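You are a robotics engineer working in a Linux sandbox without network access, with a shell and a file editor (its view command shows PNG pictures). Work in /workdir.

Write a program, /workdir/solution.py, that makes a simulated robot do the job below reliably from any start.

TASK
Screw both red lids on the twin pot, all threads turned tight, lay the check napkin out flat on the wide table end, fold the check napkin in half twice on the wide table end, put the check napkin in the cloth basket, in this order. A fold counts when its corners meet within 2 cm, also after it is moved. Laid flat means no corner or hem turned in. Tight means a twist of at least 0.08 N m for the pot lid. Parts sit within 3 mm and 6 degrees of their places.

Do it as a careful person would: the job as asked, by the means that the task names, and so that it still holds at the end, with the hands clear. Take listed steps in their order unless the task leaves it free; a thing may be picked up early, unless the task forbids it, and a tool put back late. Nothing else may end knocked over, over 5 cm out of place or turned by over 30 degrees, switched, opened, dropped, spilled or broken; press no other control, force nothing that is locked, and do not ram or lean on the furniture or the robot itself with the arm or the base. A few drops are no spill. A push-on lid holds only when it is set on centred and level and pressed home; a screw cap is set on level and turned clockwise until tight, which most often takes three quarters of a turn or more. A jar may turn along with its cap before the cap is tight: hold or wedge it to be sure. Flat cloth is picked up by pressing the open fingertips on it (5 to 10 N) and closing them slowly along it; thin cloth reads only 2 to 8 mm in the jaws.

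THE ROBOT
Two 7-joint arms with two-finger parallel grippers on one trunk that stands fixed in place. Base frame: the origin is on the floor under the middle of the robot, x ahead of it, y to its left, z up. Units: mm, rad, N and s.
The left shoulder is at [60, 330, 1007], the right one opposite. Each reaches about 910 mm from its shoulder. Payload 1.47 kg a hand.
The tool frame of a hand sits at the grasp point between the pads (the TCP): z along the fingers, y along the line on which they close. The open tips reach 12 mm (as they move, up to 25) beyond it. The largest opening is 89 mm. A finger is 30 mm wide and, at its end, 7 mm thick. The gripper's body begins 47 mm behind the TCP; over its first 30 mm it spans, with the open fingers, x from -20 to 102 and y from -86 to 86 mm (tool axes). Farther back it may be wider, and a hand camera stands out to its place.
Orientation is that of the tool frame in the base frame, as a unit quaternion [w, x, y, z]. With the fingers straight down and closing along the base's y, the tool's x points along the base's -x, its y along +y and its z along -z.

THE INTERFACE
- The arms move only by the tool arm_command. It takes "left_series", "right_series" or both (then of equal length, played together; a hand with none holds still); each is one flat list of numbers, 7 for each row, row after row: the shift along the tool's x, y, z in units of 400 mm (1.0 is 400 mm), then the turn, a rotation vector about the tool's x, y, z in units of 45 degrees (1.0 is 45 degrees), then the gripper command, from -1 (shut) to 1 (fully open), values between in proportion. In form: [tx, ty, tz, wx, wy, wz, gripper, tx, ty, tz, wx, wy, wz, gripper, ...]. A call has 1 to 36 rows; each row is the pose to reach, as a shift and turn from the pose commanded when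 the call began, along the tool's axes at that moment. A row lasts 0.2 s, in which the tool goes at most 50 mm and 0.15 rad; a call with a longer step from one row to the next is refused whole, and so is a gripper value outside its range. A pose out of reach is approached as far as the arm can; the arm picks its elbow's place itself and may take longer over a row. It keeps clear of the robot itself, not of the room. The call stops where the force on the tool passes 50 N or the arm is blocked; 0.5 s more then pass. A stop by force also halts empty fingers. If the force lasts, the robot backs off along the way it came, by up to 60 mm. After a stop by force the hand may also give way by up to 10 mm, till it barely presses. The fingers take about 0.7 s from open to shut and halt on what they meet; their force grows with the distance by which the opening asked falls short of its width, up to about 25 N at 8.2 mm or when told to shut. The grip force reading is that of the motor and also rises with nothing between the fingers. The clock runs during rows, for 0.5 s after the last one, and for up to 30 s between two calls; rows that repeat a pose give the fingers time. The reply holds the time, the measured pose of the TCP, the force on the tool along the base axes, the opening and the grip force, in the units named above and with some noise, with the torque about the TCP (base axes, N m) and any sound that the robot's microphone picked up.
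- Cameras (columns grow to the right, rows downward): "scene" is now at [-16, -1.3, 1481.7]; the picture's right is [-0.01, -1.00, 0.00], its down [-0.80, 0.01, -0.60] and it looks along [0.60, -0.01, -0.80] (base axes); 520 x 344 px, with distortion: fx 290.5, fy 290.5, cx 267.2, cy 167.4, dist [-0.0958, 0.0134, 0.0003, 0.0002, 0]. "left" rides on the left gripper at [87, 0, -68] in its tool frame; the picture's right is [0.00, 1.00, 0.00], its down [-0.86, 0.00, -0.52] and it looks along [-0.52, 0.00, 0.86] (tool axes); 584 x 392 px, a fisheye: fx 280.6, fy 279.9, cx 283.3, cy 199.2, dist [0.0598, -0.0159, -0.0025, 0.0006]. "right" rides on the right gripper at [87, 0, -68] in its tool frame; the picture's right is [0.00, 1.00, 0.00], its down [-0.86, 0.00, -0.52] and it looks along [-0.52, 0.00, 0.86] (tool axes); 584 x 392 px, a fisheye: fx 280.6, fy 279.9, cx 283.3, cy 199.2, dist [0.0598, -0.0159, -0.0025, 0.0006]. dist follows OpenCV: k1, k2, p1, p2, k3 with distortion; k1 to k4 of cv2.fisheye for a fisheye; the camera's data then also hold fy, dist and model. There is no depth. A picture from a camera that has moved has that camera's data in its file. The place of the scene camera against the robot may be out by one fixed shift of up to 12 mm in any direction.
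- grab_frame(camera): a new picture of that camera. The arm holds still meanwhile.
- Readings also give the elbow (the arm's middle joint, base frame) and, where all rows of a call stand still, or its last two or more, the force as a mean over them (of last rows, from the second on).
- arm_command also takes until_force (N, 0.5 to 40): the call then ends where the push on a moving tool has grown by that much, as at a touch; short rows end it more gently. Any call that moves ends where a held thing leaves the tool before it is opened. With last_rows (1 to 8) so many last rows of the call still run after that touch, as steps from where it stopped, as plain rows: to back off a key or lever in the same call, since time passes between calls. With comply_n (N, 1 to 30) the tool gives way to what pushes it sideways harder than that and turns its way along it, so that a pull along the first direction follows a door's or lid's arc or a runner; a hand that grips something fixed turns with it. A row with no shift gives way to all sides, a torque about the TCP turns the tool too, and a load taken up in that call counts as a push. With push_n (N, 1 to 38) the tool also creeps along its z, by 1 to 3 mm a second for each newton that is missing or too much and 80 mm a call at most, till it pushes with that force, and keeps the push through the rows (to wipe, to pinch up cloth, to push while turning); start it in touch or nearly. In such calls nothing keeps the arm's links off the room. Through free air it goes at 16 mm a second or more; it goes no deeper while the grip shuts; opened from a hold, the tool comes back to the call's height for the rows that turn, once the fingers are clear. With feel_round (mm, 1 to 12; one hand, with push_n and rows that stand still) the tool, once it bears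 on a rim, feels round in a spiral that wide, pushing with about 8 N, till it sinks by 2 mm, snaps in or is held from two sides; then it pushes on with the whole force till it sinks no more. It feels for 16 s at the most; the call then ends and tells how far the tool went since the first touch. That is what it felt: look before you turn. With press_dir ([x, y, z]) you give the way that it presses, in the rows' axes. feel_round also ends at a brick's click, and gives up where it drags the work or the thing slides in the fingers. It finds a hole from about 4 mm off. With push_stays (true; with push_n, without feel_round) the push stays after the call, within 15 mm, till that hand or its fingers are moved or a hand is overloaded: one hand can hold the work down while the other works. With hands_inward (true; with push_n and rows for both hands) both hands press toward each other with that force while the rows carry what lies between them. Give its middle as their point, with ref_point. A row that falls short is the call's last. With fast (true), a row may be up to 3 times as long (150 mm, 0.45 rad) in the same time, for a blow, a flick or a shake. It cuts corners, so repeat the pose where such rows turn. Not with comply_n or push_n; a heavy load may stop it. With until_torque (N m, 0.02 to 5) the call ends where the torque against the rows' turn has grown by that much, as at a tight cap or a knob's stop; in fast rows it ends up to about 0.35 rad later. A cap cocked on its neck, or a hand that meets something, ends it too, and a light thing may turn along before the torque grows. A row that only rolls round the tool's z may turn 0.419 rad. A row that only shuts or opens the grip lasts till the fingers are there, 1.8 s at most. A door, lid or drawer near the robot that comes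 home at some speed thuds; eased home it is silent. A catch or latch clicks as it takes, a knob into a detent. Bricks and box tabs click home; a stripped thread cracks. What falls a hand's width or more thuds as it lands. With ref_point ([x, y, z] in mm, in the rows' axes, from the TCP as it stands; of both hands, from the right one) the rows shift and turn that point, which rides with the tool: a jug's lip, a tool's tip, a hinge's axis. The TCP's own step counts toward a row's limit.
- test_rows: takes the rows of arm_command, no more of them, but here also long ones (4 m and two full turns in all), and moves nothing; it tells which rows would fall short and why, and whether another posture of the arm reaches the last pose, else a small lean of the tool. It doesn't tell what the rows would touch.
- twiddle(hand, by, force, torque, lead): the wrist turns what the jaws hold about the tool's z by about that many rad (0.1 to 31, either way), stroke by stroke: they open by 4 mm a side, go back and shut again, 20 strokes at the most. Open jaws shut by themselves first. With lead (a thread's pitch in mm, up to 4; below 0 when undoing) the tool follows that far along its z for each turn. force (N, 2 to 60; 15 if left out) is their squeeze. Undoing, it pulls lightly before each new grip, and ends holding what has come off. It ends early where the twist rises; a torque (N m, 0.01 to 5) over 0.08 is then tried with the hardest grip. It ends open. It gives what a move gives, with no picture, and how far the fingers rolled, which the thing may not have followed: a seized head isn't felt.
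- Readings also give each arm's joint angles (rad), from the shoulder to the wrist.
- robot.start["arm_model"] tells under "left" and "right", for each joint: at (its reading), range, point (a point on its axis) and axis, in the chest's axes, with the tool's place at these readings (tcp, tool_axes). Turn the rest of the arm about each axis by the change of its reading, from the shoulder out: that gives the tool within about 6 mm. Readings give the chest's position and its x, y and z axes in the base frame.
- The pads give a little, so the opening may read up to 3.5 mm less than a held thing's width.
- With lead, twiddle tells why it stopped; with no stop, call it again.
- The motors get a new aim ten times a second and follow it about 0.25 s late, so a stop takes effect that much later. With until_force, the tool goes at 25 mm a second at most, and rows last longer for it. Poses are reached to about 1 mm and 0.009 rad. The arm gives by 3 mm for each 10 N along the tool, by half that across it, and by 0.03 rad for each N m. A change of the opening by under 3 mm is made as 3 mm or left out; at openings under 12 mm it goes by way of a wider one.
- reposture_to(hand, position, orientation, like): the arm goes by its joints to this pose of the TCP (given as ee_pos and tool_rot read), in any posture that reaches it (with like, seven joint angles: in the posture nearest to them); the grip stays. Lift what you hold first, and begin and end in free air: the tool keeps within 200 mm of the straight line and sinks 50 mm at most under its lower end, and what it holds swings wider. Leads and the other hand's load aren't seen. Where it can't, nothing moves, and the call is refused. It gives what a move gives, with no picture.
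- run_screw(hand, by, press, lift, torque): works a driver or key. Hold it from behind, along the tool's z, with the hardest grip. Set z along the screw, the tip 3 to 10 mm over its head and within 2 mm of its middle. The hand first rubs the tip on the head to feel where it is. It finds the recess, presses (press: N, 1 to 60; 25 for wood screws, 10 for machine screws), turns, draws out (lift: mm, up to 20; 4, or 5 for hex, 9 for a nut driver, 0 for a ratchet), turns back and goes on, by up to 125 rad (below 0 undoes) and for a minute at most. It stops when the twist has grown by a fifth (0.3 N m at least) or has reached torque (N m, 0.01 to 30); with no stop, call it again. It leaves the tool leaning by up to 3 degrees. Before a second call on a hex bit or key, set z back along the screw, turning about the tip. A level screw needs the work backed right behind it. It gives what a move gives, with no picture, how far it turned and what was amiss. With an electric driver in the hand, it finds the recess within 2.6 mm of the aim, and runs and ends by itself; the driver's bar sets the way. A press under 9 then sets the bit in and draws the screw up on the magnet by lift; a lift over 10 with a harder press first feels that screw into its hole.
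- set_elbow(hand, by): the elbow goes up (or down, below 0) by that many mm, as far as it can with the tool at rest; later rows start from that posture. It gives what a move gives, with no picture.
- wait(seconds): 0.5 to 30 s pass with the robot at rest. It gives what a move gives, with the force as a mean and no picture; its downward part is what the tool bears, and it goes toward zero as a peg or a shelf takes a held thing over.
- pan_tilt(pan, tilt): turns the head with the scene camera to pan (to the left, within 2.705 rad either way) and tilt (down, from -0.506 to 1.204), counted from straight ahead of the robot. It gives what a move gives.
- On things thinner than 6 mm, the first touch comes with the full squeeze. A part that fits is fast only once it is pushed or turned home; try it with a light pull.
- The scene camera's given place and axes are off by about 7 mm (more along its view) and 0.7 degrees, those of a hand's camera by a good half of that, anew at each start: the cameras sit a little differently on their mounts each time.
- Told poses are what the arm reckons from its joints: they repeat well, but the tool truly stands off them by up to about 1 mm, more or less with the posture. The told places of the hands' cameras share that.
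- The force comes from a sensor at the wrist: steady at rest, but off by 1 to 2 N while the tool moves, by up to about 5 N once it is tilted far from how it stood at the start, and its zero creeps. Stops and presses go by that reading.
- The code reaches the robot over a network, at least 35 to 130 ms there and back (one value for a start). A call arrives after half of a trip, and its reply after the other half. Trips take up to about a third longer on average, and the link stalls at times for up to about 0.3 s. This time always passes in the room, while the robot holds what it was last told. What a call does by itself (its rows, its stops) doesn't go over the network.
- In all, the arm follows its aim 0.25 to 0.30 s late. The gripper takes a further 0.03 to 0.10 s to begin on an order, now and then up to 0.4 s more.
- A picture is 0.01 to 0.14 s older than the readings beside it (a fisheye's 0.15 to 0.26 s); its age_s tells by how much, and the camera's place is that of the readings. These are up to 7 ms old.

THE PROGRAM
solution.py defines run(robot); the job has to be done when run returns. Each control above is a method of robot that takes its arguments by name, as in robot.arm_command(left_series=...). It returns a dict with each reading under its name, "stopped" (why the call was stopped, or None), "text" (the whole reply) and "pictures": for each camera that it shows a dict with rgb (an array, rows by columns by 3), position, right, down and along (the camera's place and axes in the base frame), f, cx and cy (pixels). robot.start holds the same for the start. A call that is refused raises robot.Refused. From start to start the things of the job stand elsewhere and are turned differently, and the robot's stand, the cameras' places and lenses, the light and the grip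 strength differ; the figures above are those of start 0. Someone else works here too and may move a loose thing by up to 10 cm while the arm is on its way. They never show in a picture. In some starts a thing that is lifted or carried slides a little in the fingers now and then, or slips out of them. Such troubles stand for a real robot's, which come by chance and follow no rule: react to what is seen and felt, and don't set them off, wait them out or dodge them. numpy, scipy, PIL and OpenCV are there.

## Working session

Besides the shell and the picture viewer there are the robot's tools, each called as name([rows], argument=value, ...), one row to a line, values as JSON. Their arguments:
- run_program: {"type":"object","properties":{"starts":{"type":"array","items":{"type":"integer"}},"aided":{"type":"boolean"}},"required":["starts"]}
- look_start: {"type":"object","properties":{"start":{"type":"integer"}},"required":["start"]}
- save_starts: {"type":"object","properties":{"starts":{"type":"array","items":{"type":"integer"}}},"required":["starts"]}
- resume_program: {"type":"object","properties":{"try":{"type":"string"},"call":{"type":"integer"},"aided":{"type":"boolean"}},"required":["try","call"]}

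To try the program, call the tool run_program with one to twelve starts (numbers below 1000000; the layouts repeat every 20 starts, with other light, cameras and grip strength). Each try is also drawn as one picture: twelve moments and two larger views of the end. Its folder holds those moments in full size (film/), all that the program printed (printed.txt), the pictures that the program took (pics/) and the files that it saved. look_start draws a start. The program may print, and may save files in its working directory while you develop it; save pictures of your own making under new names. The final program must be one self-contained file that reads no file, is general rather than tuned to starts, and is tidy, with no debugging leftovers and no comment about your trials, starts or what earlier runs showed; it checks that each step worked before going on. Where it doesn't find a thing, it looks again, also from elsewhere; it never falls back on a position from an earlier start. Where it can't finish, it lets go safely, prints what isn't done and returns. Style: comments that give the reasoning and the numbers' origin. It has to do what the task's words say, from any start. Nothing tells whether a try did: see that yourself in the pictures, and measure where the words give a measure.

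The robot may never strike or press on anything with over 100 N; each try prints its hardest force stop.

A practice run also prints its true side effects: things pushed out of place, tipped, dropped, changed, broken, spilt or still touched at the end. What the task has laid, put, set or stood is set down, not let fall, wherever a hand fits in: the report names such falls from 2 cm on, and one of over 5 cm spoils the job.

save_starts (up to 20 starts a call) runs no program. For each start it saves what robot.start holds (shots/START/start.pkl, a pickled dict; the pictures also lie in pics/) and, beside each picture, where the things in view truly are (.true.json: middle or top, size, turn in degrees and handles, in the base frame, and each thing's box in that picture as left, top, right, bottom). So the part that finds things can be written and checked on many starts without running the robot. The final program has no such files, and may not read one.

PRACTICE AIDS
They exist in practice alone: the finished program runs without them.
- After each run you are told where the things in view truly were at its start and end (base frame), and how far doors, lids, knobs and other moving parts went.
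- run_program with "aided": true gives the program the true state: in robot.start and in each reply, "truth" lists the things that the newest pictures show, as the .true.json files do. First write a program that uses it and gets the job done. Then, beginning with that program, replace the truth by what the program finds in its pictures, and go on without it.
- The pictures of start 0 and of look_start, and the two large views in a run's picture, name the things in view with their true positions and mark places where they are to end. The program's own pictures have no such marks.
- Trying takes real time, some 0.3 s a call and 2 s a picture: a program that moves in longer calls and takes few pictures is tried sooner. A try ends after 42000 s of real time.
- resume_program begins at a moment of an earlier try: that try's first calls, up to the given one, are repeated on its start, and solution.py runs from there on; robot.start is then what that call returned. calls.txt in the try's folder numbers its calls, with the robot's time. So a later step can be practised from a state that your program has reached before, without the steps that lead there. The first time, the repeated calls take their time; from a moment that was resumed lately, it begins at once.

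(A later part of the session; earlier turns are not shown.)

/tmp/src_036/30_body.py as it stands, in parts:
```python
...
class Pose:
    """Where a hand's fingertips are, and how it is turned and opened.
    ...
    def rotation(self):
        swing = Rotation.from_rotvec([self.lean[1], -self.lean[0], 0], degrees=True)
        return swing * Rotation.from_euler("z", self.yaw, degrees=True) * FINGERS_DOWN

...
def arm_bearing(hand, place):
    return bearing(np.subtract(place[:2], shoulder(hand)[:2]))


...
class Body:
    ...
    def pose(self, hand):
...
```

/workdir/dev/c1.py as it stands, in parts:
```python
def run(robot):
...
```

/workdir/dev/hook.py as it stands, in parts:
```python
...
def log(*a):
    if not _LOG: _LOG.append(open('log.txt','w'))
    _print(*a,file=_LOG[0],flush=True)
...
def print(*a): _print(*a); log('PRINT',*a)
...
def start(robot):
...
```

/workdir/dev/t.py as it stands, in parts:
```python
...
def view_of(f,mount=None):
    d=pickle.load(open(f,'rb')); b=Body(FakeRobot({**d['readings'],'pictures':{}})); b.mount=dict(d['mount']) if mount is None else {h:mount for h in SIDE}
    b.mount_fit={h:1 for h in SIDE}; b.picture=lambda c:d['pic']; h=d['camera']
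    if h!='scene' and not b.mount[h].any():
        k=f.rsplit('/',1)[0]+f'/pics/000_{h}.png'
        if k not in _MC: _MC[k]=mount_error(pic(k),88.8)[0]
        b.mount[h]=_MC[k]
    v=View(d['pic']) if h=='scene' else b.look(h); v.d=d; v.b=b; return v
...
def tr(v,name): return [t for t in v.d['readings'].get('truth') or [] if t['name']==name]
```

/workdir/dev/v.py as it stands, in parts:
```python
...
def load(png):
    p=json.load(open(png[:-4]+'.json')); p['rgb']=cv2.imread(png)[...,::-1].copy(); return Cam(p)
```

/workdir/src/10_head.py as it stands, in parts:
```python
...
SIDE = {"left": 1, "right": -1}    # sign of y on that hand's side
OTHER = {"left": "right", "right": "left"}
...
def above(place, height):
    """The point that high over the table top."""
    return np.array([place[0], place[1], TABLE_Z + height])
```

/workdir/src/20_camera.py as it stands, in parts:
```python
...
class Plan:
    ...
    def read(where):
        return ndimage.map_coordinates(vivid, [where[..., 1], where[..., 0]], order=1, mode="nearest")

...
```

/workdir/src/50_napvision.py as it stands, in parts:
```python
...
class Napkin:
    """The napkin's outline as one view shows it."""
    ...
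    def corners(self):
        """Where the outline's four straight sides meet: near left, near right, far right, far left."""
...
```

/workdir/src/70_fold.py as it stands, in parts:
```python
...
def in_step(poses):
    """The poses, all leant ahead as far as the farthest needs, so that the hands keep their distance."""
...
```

```bash
cd /workdir; cat src/70_fold.py src/80_basket.py src/45_lids.py; cat dev/hook.py dev/c1.py dev/rb.sh dev/build.sh
```

```text
# ---------------------------------------------------------------- folding

# A pinch raises a crest. Pinched at both ends of its middle line and lifted, the napkin hangs
# doubled with its corners level, and drawn out along the table it lies folded.

DRAG = 55.0    # a lay is this much longer than what hangs


def in_step(poses):
    """The poses, all leant ahead as far as the farthest needs, so that the hands keep their distance."""
    for extra in range(0, 60, 2):
        leant = {hand: replace(pose, lean=np.add(pose.lean, extra * AHEAD)) for hand, pose in poses.items()}
        if all(within_reach(hand, pose) for hand, pose in leant.items()):
            return leant
    raise Setback("out of the arms' reach")


def carry(body, grips, stations, **how):
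    """Take the hands from their grips through stations of (level shift, height, further lean)."""
    legs = [in_step({hand: Pose(above(pose.tip[:2] + shift, height), pose.yaw, np.add(pose.lean, lean))
                     for hand, pose in grips.items()}) for shift, height, lean in stations]
    body.move({hand: [leg[hand] for leg in legs] for hand in grips}, **how)
    check_held(body, *grips)


def leave_crest(body, hands, onward):
    """Let go of the crest and rise; leaving onward tips it over to its own side."""
    body.grip(hands, 16)
    body.move({hand: [leaning(hand, body.pose(hand).shifted([*onward, rise]), AHEAD) for rise in (22, 80)]
               for hand in hands}, step=15)


def lay_doubled(body, grips, depth, start, direction, lean):
    """Lift the crest till the halves hang, that deep, shift it by start and lay it out that way."""
    carry(body, grips, [(0, depth + 12, 0), (start, depth + 8, 0)], step=25, rest=2)
    # Hems that land steeply buckle and tuck under, so they graze the table at 1 in 2 and bend back.
    # In the end they slide, which draws all layers taut.
    carry(body, grips, [(start + share * (depth + DRAG) * direction, height, -share ** 2 * lean * direction)
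                        for share, height in ((0.22, depth - 20), (0.43, depth - 52), (0.85, depth / 5), (1, 6 + lean / 5))],
          step=16)
    leave_crest(body, grips, 25 * direction)


def fold_lengthwise(body, layout, napkin):
    """Fold the flat napkin into a strip that lies along the table's front edge."""
    near_left, near_right, far_right, far_left = napkin.corners()
    ends = {"left": (near_left + far_left) / 2, "right": (near_right + far_right) / 2}
    along = unit(ends["left"] - ends["right"])
    grips = {hand: pinch_pose(layout, hand, end - 22 * SIDE[hand] * along, across(along))
             for hand, end in ends.items()}
    pinch(body, grips)
    start = (layout.front + NEAR_HEM + 15 + SHORT / 2 + DRAG - napkin.middle[0]) * AHEAD
    lay_doubled(body, grips, SHORT / 2, start, across(along), 15)


def fold_crosswise(body, layout, napkin):
    """Fold the strip in half. The hands stand one behind the other, their cameras turned outward."""
    near_left, near_right, far_right, far_left = napkin.corners()
    along, hems = unit(far_left + near_left - far_right - near_right), (far_left + far_right) / 2
    # The sweep stays within the gap and near the robot's middle, where both arms reach.
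    middle = layout.spot(0)[1]
    start = np.clip(-130, middle - 175, middle - 95)
    far = "left" if start > -140 else "right"
    near = OTHER[far]
    # A wider, lighter pinch takes the lower layer along too. The near hand leans out of the way.
    grips = {far: pinch_pose(layout, far, hems + 17 * across(along), along, 42, yaw=180),
             near: Pose(above(hems + (SHORT / 2 - 15) * across(along), 3), jaw_yaw(along, 180 - 180 * SIDE[near]),
                        -12 * across(along), 42)}
    body.move({hand: [leaning(hand, pose.shifted([0, 150 * SIDE[hand], 130]))] for hand, pose in grips.items()})
    pinch(body, grips, force=4)
    lay_doubled(body, grips, LONG / 2, (start - hems[1]) * LEFTWARD, along, 0)
    part_hands(body, *SIDE)


# ---------------------------------------------------------------- the basket

WALL_AND_FINGER = 27.0    # from the outside of the basket's rim to the middle of shut fingers at its wall


def find_basket(body, layout):
    """The basket's middle and its long axis, pointing left, from its rim seen from above."""
    guess = layout.basket.mean(0)
    plan = Plan(body.look_at("left", above(guess, BASKET_HEIGHT), 330, lean=15), guess, (190, 250), TABLE_Z + BASKET_HEIGHT)
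    tan = basket_cells(plan) & (plan.xy[..., 0] > layout.front - 10)
    tan = best_patch(plan.opened(ndimage.binary_fill_holes(tan), 40))
    if plan.area(tan) < 0.8 * BASKET_SIZE.prod():
        raise Setback("the basket is not in full view")
    box = cv2.boxPoints(cv2.minAreaRect(plan.xy[tan].astype(np.float32))).astype(float)
    axis = unit(max(box[1] - box[0], box[2] - box[1], key=np.linalg.norm))
    return box.mean(0), axis * np.sign(axis[1])


def make_room(body, layout):
    """Draw the basket aside by its far wall if the gap is too narrow for the spread napkin."""
    by = min(LONG + 45 - layout.gap, 40)    # the basket may be 50 mm out of place
    if by > 10:
        middle, axis = find_basket(body, layout)
        wall = middle + (BASKET_SIZE[0] / 2 - WALL_AND_FINGER) * axis
        inside = Pose(above(wall - 15 * axis, 18), jaw_yaw(axis, 180))
        body.go("left", inside.shifted([0, 0, 60]), inside, step=25)
        pulled = replace(inside, tip=above(wall + by * LEFTWARD, 18))
        body.go("left", pulled, step=6)
        body.go("left", pulled.shifted([0, -10, 0]), pulled.shifted([0, -10, 70]), step=25)


def put_in_basket(body, layout, napkin):
    """Take the folded napkin by the middle of its crest and draw it over the rim into the basket.

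    Kept low, the layers lie on each other all the way; hanging free, they would slip apart."""
    middle, axis = find_basket(body, layout)
    near_left, near_right, far_right, far_left = napkin.corners()
    onward = unit(near_left + far_left - near_right - far_right)
    grip = pinch_pose(layout, "left", (near_left + far_left) / 2 - 14 * onward, onward, 44, yaw=180)
    pinch(body, {"left": grip}, force=3)
    wall = middle - 126 * axis - grip.tip[:2]
    held = {"left": replace(grip, yaw=jaw_yaw(axis, 180), lean=(0.0, 0.0))}
    carry(body, held, [(wall + travel * axis, height, 0)
                       for travel, height in ((-35, 62), (90, 62), (180, 35), (222, 13))], step=16)
    leave_crest(body, ["left"], 8 * axis)


# ---------------------------------------------------------------- screwing the lids on

LID_HAND = "right"
HOVER = RIM_Z + 17     # fingertips and a held lid pass over the pot and a lid on it
SEATED = RIM_Z - 7     # a lid's lower edge where its thread takes; a turn then draws it 3.3 mm down
PUSH = 9               # N; the pot's friction on the tray then holds some 0.4 N m
TIGHT = 0.17           # N m, over twice what is asked; a running thread takes 0.03


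def look_aside(body, place, pose, offset):
    """A view of that place, hovering so far aside that neither fingers nor a held lid hide it.

    Lids and necks are seen at the same yaw and slant, so the camera's errors cancel between them."""
    body.go(LID_HAND, replace(pose, tip=np.array([*place + offset * heading(pose.yaw), HOVER])), step=30, rest=2)
    return body.look(LID_HAND)


def home_in(body, place, pose, offset, find):
    """The exact place of what find sees nearest to that place, following it if it has been moved."""
    for _ in range(3):
        found = find(look_aside(body, place, pose, offset), place)
        if not found:
            break
        nearest = min(found, key=lambda thing: distance(thing[:2], place))
        if distance(nearest[:2], place) < 6:
            return nearest
        place = nearest[:2]
    raise Setback("a lid or a neck is not where it was seen")


def grip_lid(body, place, yaw, bottom, doubt):
    """Take hold of the lid near that place whose lower edge is about on the level bottom."""
    pose = Pose(np.zeros(3), yaw, opening=LID_OPENING)
    *lid, top = home_in(body, place, pose, 35, lambda view, near: find_lids(view, near, 70, bottom + LID_HEIGHT, doubt))
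    body.go(LID_HAND, replace(pose, tip=np.array([*lid, HOVER])), rest=1)
    if body.go(LID_HAND, replace(pose, tip=np.array([*lid, top - LID_HEIGHT + LID_GRIP])), step=5, until_force=8):
        raise Setback("a finger landed on something")
    body.grip([LID_HAND], 0)
    if abs(body.opening(LID_HAND) - 2 * LID_RADIUS) > 4:
        raise Setback("the lid is not in the fingers")


def leave_lid(body):
    body.grip([LID_HAND], max(LID_OPENING - 4, body.opening(LID_HAND)), rest=1)
    pose = body.pose(LID_HAND)
    body.go(LID_HAND, replace(pose, tip=np.array([*pose.tip[:2], max(HOVER, pose.tip[2])])), step=25)


def set_back(body, place):
    """Set the held lid down on the tray, where it comes to lie level again."""
    pose = body.pose(LID_HAND)
    body.go(LID_HAND, *(replace(pose, tip=np.array([*spot, HOVER])) for spot in (pose.tip[:2], place)), step=20)
    body.go(LID_HAND, replace(pose, tip=above(place, TRAY_FLOOR - 1)), step=5, until_force=4)


def turn(body, by, pace=10, **how):
    """Turn the lid clockwise, pace degrees a row, while pressing it down."""
    pose = body.pose(LID_HAND)
    return body.go(LID_HAND, replace(pose, yaw=pose.yaw - by), rows=int(np.ceil(abs(by) / pace)), **{"push_n": PUSH, **how})


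def seated(body):
    return body.pose(LID_HAND).tip[2] - LID_GRIP < SEATED + 2.5


def start_thread(body):
    """With the lid touching the neck, see that it drops over the rim and runs freely."""
    if not seated(body):
        turn(body, -30, push_n=5)
    if not seated(body):
        body.go(LID_HAND, body.pose(LID_HAND), rows=4, push_n=8, feel_round=6)
    yaw = body.pose(LID_HAND).yaw
    if not seated(body) or turn(body, 90, until_torque=0.1):
        turn(body, body.pose(LID_HAND).yaw - yaw - 20, push_n=3)
        raise Setback("the lid doesn't take the thread")


def fetch_lid(body, tray, lid, neck):
    """Bring a loose lid onto an open neck and start its thread; failing that, set it back on the tray."""
    grip_lid(body, lid, tray.grip_yaw(lid), TABLE_Z + tray.floor(lid), doubt=6)
    pose = body.pose(LID_HAND)
    pose = Pose(pose.tip, pose.yaw)
    try:
        body.go(LID_HAND, replace(pose, tip=np.array([*pose.tip[:2], HOVER])), step=20)
        neck = home_in(body, neck, pose, 52, lambda view, near: find_necks(view, near, 150))
        if abs(lid_edge(look_aside(body, neck, pose, 0), body.pose(LID_HAND))) > 2.5:
            raise Setback("the lid has slid in the fingers")
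        body.go(LID_HAND, replace(pose, tip=np.array([*neck, SEATED - 3])), step=3, until_force=4)
        start_thread(body)
    except Setback:
        if abs(body.opening(LID_HAND) - 2 * LID_RADIUS) < 8:
            set_back(body, tray.free_place(lid))
        raise


def wrist_room(body):
    """How many degrees the wrist can still turn clockwise, of the 335 it has."""
    pose = body.pose(LID_HAND)
    return pose.yaw - arm_bearing(LID_HAND, pose.tip) - 10


def regrip(body):
    """Take the lid anew with the wrist wound back."""
    held = body.pose(LID_HAND)
    # The push has bent the arm; it is eased first, or the open fingers would sink.
    body.go(LID_HAND, held.shifted([0, 0, 4]), replace(held.shifted([0, 0, 6]), opening=LID_OPENING - 4), rest=2)
    body.go(LID_HAND, Pose(held.tip, held.yaw, opening=LID_OPENING - 4))
    body.go(LID_HAND, replace(body.pose(LID_HAND), yaw=held.yaw + 240))
    body.grip([LID_HAND], 0)


def tighten(body):
    """Turn the held lid till the wrist feels it tight; the thread has about one turn."""
    for _ in range(5):
        if wrist_room(body) < 90:
            regrip(body)
        if turn(body, wrist_room(body) - 48, until_torque=0.05):
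            # The seat takes 0.005 N m more for each degree, and then comes a hard stop.
            for _ in range(16):
                turn(body, 3, 1.5)
                if body.twist(LID_HAND) >= TIGHT:
                    if not seated(body):
                        raise Setback("the lid is cocked")
                    return
    raise Setback("the lid doesn't get tight")


def see_tray(body, layout, attempt):
    """The tray from above; from another side and from higher up on later attempts."""
    centre = layout.tray.mean(0)
    yaw, height = ((LID_YAW, 280), (180, 330), (100, 300))[attempt % 3]
    return Tray(body.look_at(LID_HAND, above(centre, 30), height, yaw, lean=8), centre, layout)


def screw_lids(body, layout):
    """Go on till both necks show a lid that has been felt tight."""
    tight, setbacks = [], 0
    while setbacks < 8:
        try:
            tray = see_tray(body, layout, setbacks)
            layout.tray, layout.pot = tray.outline, tray.open + tray.capped
            loose = [lid for lid in tray.capped if all(distance(lid, done) > 15 for done in tight)]
            if loose:
                grip_lid(body, loose[0], LID_YAW, SEATED, doubt=0)
            elif not tray.open:
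                return
            elif tray.lids:
                # Each lid goes on the neck on its own side of the tray.
                fetch_lid(body, tray, *(min(places, key=lambda place: place[1]) for places in (tray.lids, tray.open)))
            else:
                raise Setback("a lid is not in view")
            tighten(body)
            tight.append(body.pose(LID_HAND).tip[:2])
        except Setback as setback:
            print("lids:", setback)
            setbacks += 1
        leave_lid(body)
    raise Setback("too many setbacks")

# ======== DEV HOOK (not part of the final program)
import pickle, time as _time
np.set_printoptions(suppress=True, linewidth=220, precision=1)
_LOG=[]; _N=[0]; _T0=_time.time()
def log(*a):
    if not _LOG: _LOG.append(open('log.txt','w'))
    _print(*a,file=_LOG[0],flush=True)
_print=print
def print(*a): _print(*a); log('PRINT',*a)
def truth(b,name): return [t for t in b.readings.get('truth') or [] if t['name']==name]
def tline(b):
    if not b.readings.get('truth'): return ''
    if getattr(b,'stage','lids')=='lids':
        return ' | '+' '.join(f"{t['name'][-3:]}{[int(v) for v in t['centre']]}{t['yaw']:.0f}/{t['tilt']}".replace(' ','') for t in b.readings['truth'] if 'pot' in t['name'] and 'tray' not in t['name'])
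    t=truth(b,'check napkin')
    return f" | {np.array(t[0]['own_corners']).astype(int).tolist()} top{t[0]['top_z']:.0f} o{t[0]['lies_open']}".replace(', ',',') if t else ''
_send=Body.send
def send(b,series,options):
    r=_send(b,series,options); _N[0]+=1; s=f"#{_N[0]} t={b.readings['clock']:.1f} "
    for h in series:
        p=b.pose(h); g=series[h][-1]
        s+=f"{h[0].upper()}{np.round(p.tip-[0,0,720]).astype(int).tolist()} y{p.yaw:.0f} l{np.round(p.lean).astype(int).tolist()} e{distance(p.tip,g.tip):.1f} op{b.opening(h)} F{b.force(h).tolist()} tz{b.twist(h)} j={np.round(b.readings[h+'_joint angles'],1).tolist()} ".replace(', ',',')
    snd=[l for l in b.readings['text'].split('\n') if 'sound' in l or 'heard' in l or 'short' in l]
    log(s,options or '',('ASKED' if 'asked' in r else r[:200]) if r else '',snd or '',tline(b).strip()); return r
Body.send=send
_pic=Body.picture
def picture(b,camera):
    r=b.robot.grab_frame(camera=camera); _N[0]+=1
    if 'truth' in r: b.readings['truth']=r['truth']
    p=r['pictures'][camera]
    pickle.dump({'pic':p,'readings':{k:v for k,v in b.readings.items() if k not in('pictures','arm_model')},'mount':b.mount,'camera':camera},open(f'v{_N[0]:03d}_{camera}.pkl','wb'))
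    log(f'#{_N[0]} pic',camera); return p
Body.picture=picture
_init=Body.__init__
def init(b,robot):
    _init(b,robot)
    if not hasattr(robot,'_w'):
        robot._w=1; f=robot.reposture_to
        def g(**k):
            _N[0]+=1; h=k['hand']
            try: r=f(**k)
            except robot.Refused as e: log(f'#{_N[0]} reposture REFUSED',e); raise
            log(f'#{_N[0]} t={r["clock"]:.1f} reposture',h,b.readings[h+'_joint angles'],r[h+'_joint angles'],r['stopped'] or ''); return r
        robot.reposture_to=g
    for h in SIDE:
        if b.readings[h+'_finger_force']>8: b.asked[h]=0 if b.opening(h)<20 else 45
Body.__init__=init

def start(robot):
    b=Body(robot); b.stage='nap'; L=Layout()
    if robot.start['clock']<0.1:
        b.park('left','right'); robot.pan_tilt(pan=0,tilt=0.92); _N[0]+=1
        L.survey(View(b.picture('scene')),(620,0),(380,850))
        for p in truth(b,'twin pot'): L.pot=[np.array(p['centre'][:2])+s*41*heading(p['yaw']) for s in (1,-1)]
    else:
        L.front,L.tray,L.basket,*pot=map(np.array,STATE['L']); L.pot=list(pot[0]) if pot else []
        b.mount={h:np.array(m) for h,m in STATE['mount'].items()}; b.mount_fit={h:1 for h in SIDE}
    return b,L
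def keep(b,L): pickle.dump({'L':(L.front,L.tray.round(1).tolist(),L.basket.round(1).tolist(),np.round(L.pot,1).tolist()),'mount':{h:m.tolist() for h,m in b.mount.items()}},open('state.pkl','wb'))
def report(n):
    s,g=n.misfit((0,0)); log('SEEN',n.corners().round().astype(int).tolist(),'sides',s.round().astype(int).tolist(),'gaps',g.round().astype(int).tolist(),'area',round(n.area/LONG/SHORT,3))
_ov=overview
def overview(b,L):
    n=_ov(b,L); keep(b,L); log('gap',round(L.gap),L.spot(0).round()); report(n); return n
def _named(f):
    def g(*a,**k):
        log('>>',f.__name__); return f(*a,**k)
    return g
for _k in 'swap_to_flap catch_lowest take_long_hem take_near_hem lay_back draw_out put_down fold_lengthwise fold_crosswise put_in_basket make_room'.split(): globals()[_k]=_named(globals()[_k])
def spreadof(b):
    t=truth(b,'check napkin')
    if t:
        c=np.array(t[0]['own_corners']); return np.linalg.norm(c[:,None]-c,axis=2).round(1)[np.triu_indices(4,1)].tolist()
_le=lid_edge
def lid_edge(v,p):
    r=_le(v,p); log('edge',round(r,1)); return r
_hi=home_in
def home_in(*a):
    r=_hi(*a); log('home',np.round(r,1)); return r
_hang=hang
def hang(b,*a):
    r=_hang(b,*a); t=truth(b,'check napkin'); s=''
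    if t:
        c=np.array(t[0]['own_corners'])
        for h in SIDE:
            d=np.linalg.norm(c-b.pose(h).tip,axis=1); s+=f' {h[0]}:c{d.argmin()}@{d.min():.0f}'
    log('HANG',round(r),s); return r
_pn=Napkin.pinch_near
def _pn2(n,L,hand,goal,*a,**k):
    r=_pn(n,L,hand,goal,*a,**k); log('GOAL',hand,np.round(goal).astype(int).tolist(),'->',np.round(r.tip[:2]).astype(int).tolist(),round(r.yaw)); return r
Napkin.pinch_near=_pn2
_lc=lowest_corner
def lowest_corner(*a):
    r=_lc(*a); log('LOWEST',None if r[0] is None else np.round(r[0]).astype(int).tolist(),np.round(r[1])); return r
_uh=upper_half
def upper_half(f,o):
    r=_uh(f,o); log('UPPER',r,round(np.log(f.stripes(o,heading(-62))/f.stripes(o,heading(62))),1)); return r
_ho=hangs_open
def hangs_open(b):
    r=_ho(b); log('OPEN',r); return r
def run(robot):
    b,L=start(robot)
    try:
        overview(b,L); make_room(b,L)
        n=spread(b,L); print('flat',b.readings['clock'],truth(b,'check napkin')[0]['lies_open'])
        fold_lengthwise(b,L,n); n=overview(b,L); print('fold1',spreadof(b))
        fold_crosswise(b,L,n); n=overview(b,L); print('fold2',spreadof(b)); b.park('right')
        put_in_basket(b,L,n); b.look_at('left',above(L.basket.mean(0),0),300,lean=15); print('basket',spreadof(b))
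    except Setback as e: print('SETBACK',e)
    print(b.readings['clock'],round(_time.time()-_T0))
#!/bin/bash
# rb.sh RUNDIR dev/x.py : build for a resume of that run
cd /workdir; python3 -c "
import pickle,numpy as np; s=pickle.load(open('$1/state.pkl','rb')); print('STATE='+repr({'L':(float(s['L'][0]),*[np.round(x,1).tolist() for x in s['L'][1:]]),'mount':{h:np.array(m).tolist() for h,m in s['mount'].items()}}))" > /tmp/state.py; shift; dev/build.sh dev/hook.py /tmp/state.py "$@"
#!/bin/bash
cd /workdir; cat src/*.py "$@" > solution.py; python3 -m py_compile solution.py && rm -rf __pycache__
```

```bash
cd /workdir; cat dev/t.py dev/after.py dev/sv2.py dev/lg2.sh dev/fl.py; python3 - <<'E'
import pickle
d=pickle.load(open('runs/038_start33/v046_right.pkl','rb'))
print([t for t in d['readings']['truth'] if 'napkin' in t['name'] or 'basket' in t['name']])
E
```

```text
import glob,json,pickle,time
for _f in sorted(glob.glob('/workdir/src/*.py')): exec(compile(open(_f).read(),_f,'exec'))
np.set_printoptions(suppress=True, linewidth=200, precision=2)
def pic(png):
    p=json.load(open(png[:-4]+'.json')); p['rgb']=cv2.imread(png)[...,::-1].copy(); return p
def hv(p,err,tcp=None):
    v=View(p); R=v.axes.T@MOUNT_AXES; t=mounted_view(p,err)
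    tcp=v.place-R@MOUNT_PLACE if tcp is None else np.array(tcp)
    return View(p,tcp+R@t.place,t.axes@R.T)
def show(plan,mask=None,pts=(),scale=1):
    im=np.clip(plan.rgb,0,255).astype(np.uint8).copy(); im[~plan.seen]//=3
    if mask is not None:
        cs,_=cv2.findContours(mask.astype(np.uint8),cv2.RETR_LIST,cv2.CHAIN_APPROX_NONE); cv2.drawContours(im,cs,-1,(0,255,255),1)
    for p in pts: cv2.circle(im,tuple(np.round(plan.index(p[:2])[::-1]).astype(int)),2,(0,0,255),-1)
    im=im[::-1,::-1,::-1]
    return cv2.resize(im,None,fx=scale,fy=scale,interpolation=cv2.INTER_AREA)
class FakeRobot:
    def __init__(s,r): s.start=r
_MC={}
def view_of(f,mount=None):
    d=pickle.load(open(f,'rb')); b=Body(FakeRobot({**d['readings'],'pictures':{}})); b.mount=dict(d['mount']) if mount is None else {h:mount for h in SIDE}
    b.mount_fit={h:1 for h in SIDE}; b.picture=lambda c:d['pic']; h=d['camera']
    if h!='scene' and not b.mount[h].any():
        k=f.rsplit('/',1)[0]+f'/pics/000_{h}.png'
        if k not in _MC: _MC[k]=mount_error(pic(k),88.8)[0]
        b.mount[h]=_MC[k]
    v=View(d['pic']) if h=='scene' else b.look(h); v.d=d; v.b=b; return v
def grid(ims,cols,out='/tmp/m.png'):
    H=max(i.shape[0] for i in ims); W=max(i.shape[1] for i in ims)
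    M=np.zeros((H*((len(ims)+cols-1)//cols),W*cols,3),np.uint8)
    for k,i in enumerate(ims): M[k//cols*H:k//cols*H+i.shape[0],k%cols*W:k%cols*W+i.shape[1]]=i
    cv2.imwrite(out,M)
def tr(v,name): return [t for t in v.d['readings'].get('truth') or [] if t['name']==name]
import sys,re
# after.py RUNGLOB STEP : the first picture after each '>> STEP' line (or 'flat': the last one before the first fold)
import glob
for r in sorted(glob.glob('/workdir/runs/'+sys.argv[1])):
    L=open(r+'/log.txt').read().split('\n')
    for step in sys.argv[2:]:
        on=False; last=None
        for l in L:
            m=re.match(r'#(\d+) pic (\w+)',l)
            if m:
                last=f'runs/{r.split("/")[-1]}/v{int(m[1]):03d}_{m[2]}.pkl'
                if on: print(last); on=False
            if l.startswith('>> '+step): on=True
            if step=='flat' and l.startswith('>> fold_len'): print(last)
import sys
exec(open('/workdir/dev/t.py').read())
# sv2.py cols scale halfx halfy files: plan views of the napkin with true corners
ims=[]
for f in sys.argv[5:]:
    v=view_of(f); t=tr(v,'check napkin'); sc=float(sys.argv[2])
    c=np.array(t[0]['own_corners']) if t else []; p=Plan(v,t[0]['centre'] if t else v.place,(float(sys.argv[3]),float(sys.argv[4])),723,1/sc); im=np.ascontiguousarray(show(p,None,c,1))
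    for k,q in enumerate(c): cv2.putText(im,str(k),tuple((np.array(im.shape[1::-1])-p.index(q[:2])[::-1]+3).astype(int).tolist()),0,0.45,(255,255,0))
    cv2.putText(im,f[14:21],(3,12),0,0.4,(255,255,0)); ims.append(im)
grid(ims,int(sys.argv[1]))
#!/bin/bash
# lg2.sh RUN [from [to]]: very compact log
sed -n "${2:-1},${3:-\$}p" /workdir/runs/$1/log.txt | grep -v " pic \|reposture" | sed 's/ tz[-0-9.]*//g; s/ F\[[^]]*\]//g; s/ j=\[[^]]*\]//g; s/ l\[0,0\]//g; s/ e[0-5]\.[0-9]//g; s/ t=[0-9.]*//; s/{[^}]*}//; s/ top[0-9]*//; s/  */ /g' | awk '{ i=index($0,"|"); if(i){ t=substr($0,i); if(t==last) $0=substr($0,1,i-1); last=t }; print }' | cut -c1-200
import re,sys,glob,json,numpy as np
np.set_printoptions(suppress=True,linewidth=200)
def steps(run,name):
    out=[];on=False
    for l in open(run+'/log.txt'):
        if l.startswith('>>'): on=l.startswith('>> '+name); out+= [[]] if on else []
        elif on and '| [[' in l:
            H={m[0]:np.array(json.loads(m[1])) for m in re.findall(r'([LR])(\[[-\d,]+\])',l)}
            out[-1].append((H,np.array(json.loads(re.search(r'\| (\[\[.*\]\])',l)[1]))-[0,0,720],int(re.search(r'top(\d+)',l)[1])-720))
    return out
if __name__=='__main__':
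  for r in sorted(glob.glob('runs/'+sys.argv[1])):
    for S in steps(r,'fold_len'):
        H,c,_=S[0]; print(r[-2:],'aim',H['L'][0]-(c[0,0]+c[3,0])/2,H['R'][0]-(c[1,0]+c[2,0])/2,'z0',c[:,2],'moved',(S[1][1]-c)[:,0],end=' ')
        H,c,t=S[3]; print('hang',t-c[:,2],'dy',c[0,1]-c[3,1],c[1,1]-c[2,1],end=' ')
        c=S[6][1]; print('end',c[0]-c[3],c[1]-c[2])
    for S in steps(r,'fold_cross'):
        if len(S)>7:
            H,c,t=S[4]; print('     f2 moved',(S[2][1]-S[1][1])[:,1],'hang',t-c[:,2],'x',c[:,0]-H['L'][0],'end x',S[7][1][:,0]-H['L'][0],'y',S[7][1][:,1]-S[5][0]['L'][1])
[{'name': 'check napkin', 'centre': [491.0, -16.0, 721.0], 'corners': [[351.0, 187.0, 721.0], [352.0, -214.0, 725.0], [621.0, -227.0, 721.0], [621.0, 183.0, 721.0]], 'top_z': 729.0, 'own_corners': [[351.0, 187.0, 721.0], [352.0, -214.0, 725.0], [621.0, -227.0, 721.0], [621.0, 183.0, 721.0]], 'lies_open': 0.97}, {'name': 'cloth basket', 'top': [476.0, 331.0, 724.0], 'size': [252.0, 192.0], 'yaw': -88.0}, {'name': 'cloth basket', 'centre': [476.0, 331.0, 737.0], 'size': [260.0, 200.0, 35.0], 'yaw': -88.0, 'tilt': 0, 'foot_top_z': [720.0, 755.0]}]
```

```bash
cd /workdir; cat > /tmp/b.py <<'E'
exec(open('/workdir/dev/t.py').read())
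import subprocess
fs=subprocess.run(['python3','dev/after.py','038*','flat'],capture_output=True,text=True).stdout.split()
for f in fs:
    v=view_of(f); t=tr(v,'check napkin')[0]; c=np.array(t['own_corners'])
    n=Napkin(v,t['centre'],(250,320)); k=n.corners()
    cc=np.array([c[np.linalg.norm(c[:,:2]-q,axis=1).argmin()] for q in k])
    print(f[9:],v.place.round(),v.axes[2].round(2),np.round(v.b.mount['right']*[1,1,1,57,57,57],1)); print('   ',(k-cc[:,:2]).round().astype(int).tolist(),cc[:,2]-720)
E
python3 /tmp/b.py
```

```text
start20/v056_right.pkl [ 500.   29. 1141.] [-0.2   0.   -0.98] [ 5.7 -0.9  0.  -0.   0.   0. ]
    [[-2, 2], [5, -3], [6, 2], [7, 0]] [1. 8. 2. 3.]
start23/v046_right.pkl [ 599.   33. 1141.] [-0.19 -0.   -0.98] [-1.2  3.6 -1.1 -0.1 -0.1  0. ]
    [[7, -1], [10, -3], [10, -1], [14, 9]] [ 1. 10.  1.  1.]
start31/v051_right.pkl [ 542.   18. 1136.] [-0.2   0.   -0.98] [-5.9  1.9  2.8 -0.  -0.1  0. ]
    [[5, 2], [6, -4], [7, 1], [7, 4]] [1. 4. 1. 1.]
start33/v046_right.pkl [ 450.  -17. 1147.] [-0.19 -0.   -0.98] [ 6.9  1.3 -5.1 -0.  -0.  -0.1]
    [[7, 8], [7, 0], [10, 5], [7, 8]] [1. 5. 1. 1.]
start41/v105_right.pkl [ 640. -117. 1139.] [-0.19 -0.   -0.98] [-2.8  0.2  1.  -0.5 -0.1  0.1]
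    [[1, -3], [2, -10], [0, -4], [2, 0]] [ 1. 10.  1.  1.]
start42/v080_right.pkl [ 447.   66. 1143.] [-0.2   0.   -0.98] [ 1.9  2.9 -2.2 -0.2 -0.   0. ]
    [[3, 3], [0, -3], [4, -1], [3, 3]] [1. 5. 1. 1.]
start45/v059_right.pkl [ 495.   73. 1148.] [-0.19 -0.   -0.98] [ 3.4 -2.3 -7.4 -0.1 -0.   0.1]
    [[4, -1], [5, -5], [3, 1], [9, 6]] [1. 6. 4. 1.]
```

```bash
cd /workdir; python3 - <<'E'
import pickle,glob,numpy as np,json
np.set_printoptions(suppress=True,precision=2,linewidth=200)
d=pickle.load(open('shots/0/start.pkl','rb'))
m=d['arm_model']['left']; print(m.keys() if isinstance(m,dict) else type(m))
print(json.dumps(m)[:1500])
for s in range(20):
    try: t=json.load(open(glob.glob(f'shots/{s}/pics/*scene.true.json')[0]))
    except Exception as e: print(s,e); continue
    t=t if isinstance(t,list) else t.get('things',t)
    g=lambda n:[x for x in t if n in x['name'] and 'centre' in x]
    print(s,[(x['name'][:9],[int(v) for v in x['centre'][:2]],x.get('yaw')) for n in ('basket','tray','wide') for x in g(n)])
E
for s in 33 23 31 20 45 42; do awk '/>> put_in_basket/{f=1} f' runs/038_start$s/log.txt | grep -v "pic\|reposture" | sed -n 3,4p | grep -o "op[0-9.]*" | tr '\n' ' '; echo; done
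```

```text
dict_keys(['at', 'range', 'point', 'axis', 'slides', 'tcp', 'tool_axes'])
{"at": [0.67509, -0.32882, -0.26965, 2.16875, -0.08971, 1.29102, -2.69758], "range": [[-3.05433, 3.05433], [-2.02458, 2.05949], [-3.05433, 3.05433], [-0.05236, 3.15905], [-3.05433, 3.05433], [-1.65806, 3.10669], [-3.05433, 3.05433]], "point": [[60.0, 330.0, 0.0], [60.0, 330.0, 0.0], [-13.9, 389.1, 277.3], [32.3, 370.1, 293.6], [351.8, 225.8, 273.5], [351.8, 225.8, 273.5], [420.5, 193.2, 176.5]], "axis": [[0.0, 0.0, -1.0], [0.625, 0.7807, 0.0], [0.2521, -0.2018, -0.9464], [0.4055, 0.91, -0.086], [-0.8681, 0.4129, 0.2755], [0.4295, 0.903, 0.0001], [-0.0007, 0.0002, 1.0]], "slides": [false, false, false, false, false, false, false], "tcp": [420.6, 193.2, 26.7], "tool_axes": [[-1.0, 0.0, -0.0007], [0.0, 1.0, -0.0002], [0.0007, -0.0002, -1.0]]}
0 [('cloth bas', [538, 342], -94.0)]
1 [('cloth bas', [667, 238], -89.0)]
2 [('cloth bas', [478, 394], -101.0), ('pot tray', [483, -234], -95.0)]
3 [('cloth bas', [609, 397], -94.0)]
4 [('cloth bas', [519, 438], -85.0)]
5 [('cloth bas', [500, 425], -94.0), ('pot tray', [539, -239], -90.0)]
6 [('cloth bas', [566, 297], -86.0)]
7 []
8 [('cloth bas', [515, 438], -93.0)]
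9 []
10 [('cloth bas', [530, 392], -89.0), ('pot tray', [533, -324], -79.0)]
11 [('cloth bas', [590, 350], -92.0), ('pot tray', [583, -286], -86.0)]
12 [('cloth bas', [530, 357], -83.0), ('pot tray', [536, -291], -93.0)]
13 [('cloth bas', [476, 331], -88.0), ('pot tray', [481, -326], -87.0)]
14 [('cloth bas', [589, 376], -87.0), ('pot tray', [585, -287], -87.0)]
15 [('cloth bas', [571, 359], -87.0)]
16 [('cloth bas', [443, 497], -91.0), ('pot tray', [478, -197], -86.0)]
17 [('cloth bas', [578, 404], -100.0), ('pot tray', [588, -309], -83.0)]
18 [('cloth bas', [560, 464], -91.0)]
19 [('cloth bas', [511, 367], -84.0), ('pot tray', [535, -360], -90.0)]
op43.9 op742 op2.3 op745 
op44.3 op747 op10.1 op748 
op44.3 op741 op2.4 op749 
op43.5 op750 op2.0 op749 
op44.0 op753 op1.9 op750 
op44.4 op747 op2.2 op750 
```

```bash
cd /workdir; cat > dev/arm.py <<'E'
exec(open('/workdir/dev/t.py').read())
AM=pickle.load(open('/workdir/shots/0/start.pkl','rb'))['arm_model']
def fk(h,q):
    m=AM[h]; P=np.array(m['point'],float); A=np.array(m['axis'],float)
    # forearm start: foot of the elbow on joint 5's axis
    f=P[4]+A[4]*((P[3]-P[4])@A[4])
    pts=np.vstack([P,m['tcp'],f]); own=[0,1,2,3,4,5,6,7,4]; T=np.array(m['tool_axes'],float)
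    for j in range(7):
        R=Rotation.from_rotvec(A[j]*(q[j]-m['at'][j])); c=pts[j].copy()
        for i in range(9):
            if own[i]>j: pts[i]=c+R.apply(pts[i]-c)
        A[j+1:]=R.apply(A[j+1:]) if j<6 else A[j+1:]; T=R.apply(T)
    return pts+[0,0,1007],T
def ik(h,pose,j3=0):
    t=np.radians(arm_bearing(h,pose.tip)); q0=np.array([-SIDE[h]*t,0.5,j3,1.6,0,1.2,SIDE[h]*(np.radians(pose.yaw-180)-t)])
    if h=='right': q0=np.array([t,0.5,j3,1.6,0,1.2,-(np.radians(pose.yaw-180)-t)])
    def r(q):
        p,T=fk(h,q); return np.concatenate([p[7]-pose.tcp,200*(T-pose.rotation.as_matrix().T).ravel(),[50*(q[2]-j3)]])
    s=least_squares(r,q0); return s.x,np.abs(s.fun).max()
def segs(h,q):
    p,T=fk(h,q); tcp=p[7]; cam=tcp+87*T[0]-80*T[2]
    return {'fore':(p[8],p[4]),'wrist':(p[4],p[6]-97*T[2]),'col':(p[6]-97*T[2],tcp-110*T[2]),'cam':(cam,tcp-90*T[2])}
def sd(a,b):
    u=np.linspace(0,1,25)[:,None]; return np.linalg.norm((a[0]+u*(a[1]-a[0]))[:,None]-(b[0]+u*(b[1]-b[0])),axis=2).min()
def clear(ql,qr):
    L,R=segs('left',ql),segs('right',qr); return sorted((round(sd(L[a],R[b])),a,b) for a in L for b in R)[:3]
E
cat > /tmp/b.py <<'E'
exec(open('/workdir/dev/arm.py').read())
import re
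for s in (41,23,33,45,20):
    on=False;k=0
    for l in open(f'/workdir/runs/038_start{s}/log.txt'):
        if l.startswith('>>'): on='fold_cross' in l
        J=re.findall(r'([LR])\[.*?j=(\[[^]]*\])',l)
        if on and len(J)==2:
            q={a:json.loads(b) for a,b in J}; k+=1
            if k in(2,3,5,6): print(s,k,clear(q['L'],q['R']),re.findall(r'e[\d.]+',l)[:2])
for front in (335,435,535):
  for mid in (0,50,100):
    for far in SIDE:
      near=OTHER[far]
      try:
        P=in_step({far:Pose(above((front+266,mid),0)),near:Pose(above((front+37,mid),0))})
      except Setback: continue
      q={h:ik(h,P[h]) for h in SIDE}
      print(front,mid,far,P[far].lean,clear(q['left'][0],q['right'][0]),round(q['left'][1]),round(q['right'][1]))
E
python3 /tmp/b.py; awk '/>> fold_cross/{f=1} f' runs/038_start41/log.txt | cut -c1-420 | head -5
```

```text
41 2 [(88, 'col', 'fore'), (88, 'wrist', 'fore'), (99, 'col', 'wrist')] ['e1.4', 'e1.6']
41 3 [(83, 'col', 'fore'), (83, 'wrist', 'fore'), (110, 'col', 'wrist')] ['e2.2', 'e6.2']
41 5 [(99, 'col', 'wrist'), (99, 'wrist', 'wrist'), (100, 'col', 'fore')] ['e58.5', 'e166.0']
23 2 [(42, 'fore', 'col'), (42, 'fore', 'wrist'), (56, 'wrist', 'col')] ['e1.3', 'e1.1']
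23 3 [(42, 'fore', 'col'), (42, 'fore', 'wrist'), (56, 'wrist', 'col')] ['e3.6', 'e4.6']
23 5 [(135, 'fore', 'col'), (135, 'wrist', 'col'), (139, 'fore', 'wrist')] ['e1.4', 'e1.0']
23 6 [(128, 'fore', 'col'), (128, 'fore', 'wrist'), (139, 'wrist', 'col')] ['e0.6', 'e3.0']
33 2 [(117, 'fore', 'col'), (117, 'wrist', 'col'), (119, 'cam', 'cam')] ['e1.0', 'e1.4']
33 3 [(117, 'fore', 'col'), (117, 'wrist', 'col'), (119, 'cam', 'cam')] ['e3.1', 'e3.8']
33 5 [(122, 'fore', 'col'), (122, 'wrist', 'col'), (123, 'col', 'cam')] ['e1.4', 'e1.2']
33 6 [(137, 'fore', 'col'), (137, 'fore', 'wrist'), (137, 'wrist', 'col')] ['e1.5', 'e0.5']
45 2 [(85, 'fore', 'col'), (85, 'fore', 'wrist'), (94, 'wrist', 'col')] ['e0.3', 'e0.6']
45 3 [(85, 'fore', 'col'), (85, 'fore', 'wrist'), (94, 'wrist', 'col')] ['e2.7', 'e3.8']
45 5 [(145, 'fore', 'col'), (145, 'fore', 'wrist'), (148, 'wrist', 'col')] ['e1.1', 'e1.4']
45 6 [(99, 'fore', 'col'), (99, 'fore', 'wrist'), (106, 'wrist', 'col')] ['e1.4', 'e0.1']
20 2 [(92, 'fore', 'col'), (92, 'fore', 'wrist'), (101, 'wrist', 'col')] ['e0.9', 'e1.3']
20 3 [(92, 'fore', 'col'), (92, 'fore', 'wrist'), (101, 'wrist', 'col')] ['e2.8', 'e3.9']
20 5 [(121, 'fore', 'col'), (121, 'fore', 'wrist'), (132, 'wrist', 'col')] ['e0.6', 'e0.7']
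20 6 [(69, 'fore', 'col'), (69, 'fore', 'wrist'), (76, 'wrist', 'col')] ['e0.4', 'e4.3']
335 0 left [0. 0.] [(142, 'cam', 'cam'), (144, 'fore', 'col'), (144, 'fore', 'wrist')] 0 0
335 0 right [0. 0.] [(142, 'cam', 'cam'), (144, 'col', 'fore'), (144, 'wrist', 'fore')] 0 0
335 50 left [0. 0.] [(140, 'fore', 'col'), (140, 'fore', 'wrist'), (142, 'cam', 'cam')] 0 0
335 50 right [0. 0.] [(142, 'cam', 'cam'), (145, 'cam', 'col'), (148, 'col', 'fore')] 0 0
335 100 left [0. 0.] [(135, 'fore', 'col'), (135, 'fore', 'wrist'), (142, 'cam', 'cam')] 0 0
335 100 right [0. 0.] [(142, 'cam', 'cam'), (145, 'cam', 'col'), (152, 'col', 'fore')] 0 0
435 0 left [6. 0.] [(125, 'fore', 'col'), (125, 'fore', 'wrist'), (141, 'cam', 'cam')] 0 0
435 0 right [6. 0.] [(125, 'col', 'fore'), (125, 'wrist', 'fore'), (141, 'cam', 'cam')] 0 0
435 50 left [0. 0.] [(112, 'fore', 'col'), (112, 'fore', 'wrist'), (142, 'cam', 'cam')] 0 0
435 50 right [12.  0.] [(137, 'cam', 'col'), (139, 'col', 'fore'), (139, 'wrist', 'fore')] 0 0
435 100 left [0. 0.] [(109, 'fore', 'col'), (109, 'fore', 'wrist'), (142, 'cam', 'cam')] 0 0
435 100 right [22.  0.] [(125, 'cam', 'col'), (126, 'cam', 'fore'), (126, 'cam', 'wrist')] 0 0
535 0 left [32.  0.] [(92, 'wrist', 'cam'), (93, 'fore', 'cam'), (107, 'col', 'cam')] 0 0
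535 0 right [32.  0.] [(93, 'cam', 'fore'), (93, 'cam', 'wrist'), (107, 'cam', 'col')] 0 0
535 50 left [24.  0.] [(103, 'fore', 'cam'), (103, 'wrist', 'cam'), (119, 'fore', 'col')] 0 0
535 50 right [42.  0.] [(79, 'cam', 'wrist'), (83, 'cam', 'col'), (93, 'cam', 'fore')] 0 0
535 100 left [20.  0.] [(105, 'fore', 'col'), (105, 'fore', 'wrist'), (112, 'fore', 'cam')] 0 0
>> fold_crosswise
#115 t=307.3 R[680,-275,130] y182 l[0,0] e1.2 op40.8 F[0.1,-0.1,0.0] tz0.01 j=[-0.2,0.6,0.4,1.5,-0.2,1.1,0.2] L[575,21,134] y2 l[12,0] e1.2 op42.0 F[-0.3,0.3,0.0] tz-0.02 j=[1.2,0.5,-0.7,1.8,0.3,0.8,-2.7]     | [[681,86,721],[692,-317,726],[698,-326,722],[680,84,722]] top732 o0.5
#116 t=309.5 R[678,-125,5] y182 l[0,0] e1.4 op40.8 F[-0.1,-0.4,0.2] tz0.01 j=[0.1,0.9,0.3,1.4,-0.3,0.9,0.5] L[576,-129,9] y2 l[12,0] e1.6 op42.0 F[-0.2,0.0,0.2] tz0.0 j=[1.2,1.0,-0.6,1.4,0.4,0.8,-2.5]     | [[681,86,721],[692,-317,726],[698,-326,722],[680,84,722]] top732 o0.5
#117 t=318.1 R[679,-124,3] y182 l[0,0] e2.2 op2.8 F[-0.7,-1.1,4.5] tz0.01 j=[0.1,0.9,0.3,1.3,-0.3,0.9,0.5] L[579,-130,4] y2 l[13,0] e6.2 op2.0 F[0.3,0.3,4.3] tz0.0 j=[1.2,1.0,-0.6,1.3,0.4,0.8,-2.5]  {'push_n': 4}   | [[679,70,721],[694,-301,725],[702,-297,721],[676,67,722]] top740 o0.45
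#118 t=319.4 R[678,-125,8] y182 l[0,0] e3.2 op2.8 F[-0.8,-0.3,0.3] tz0.01 j=[0.1,0.9,0.3,1.4,-0.3,0.9,0.5] L[578,-129,9] y2 l[12,0] e3.4 op2.0 F[0.2,0.0,0.3] tz-0.02 j=[1.2,1.0,-0.6,1.3,0.4,0.8,-2.5]     | [[679,70,721],[692,-301,724],[701,-298,721],[677,67,722]] top745 o0.45
```

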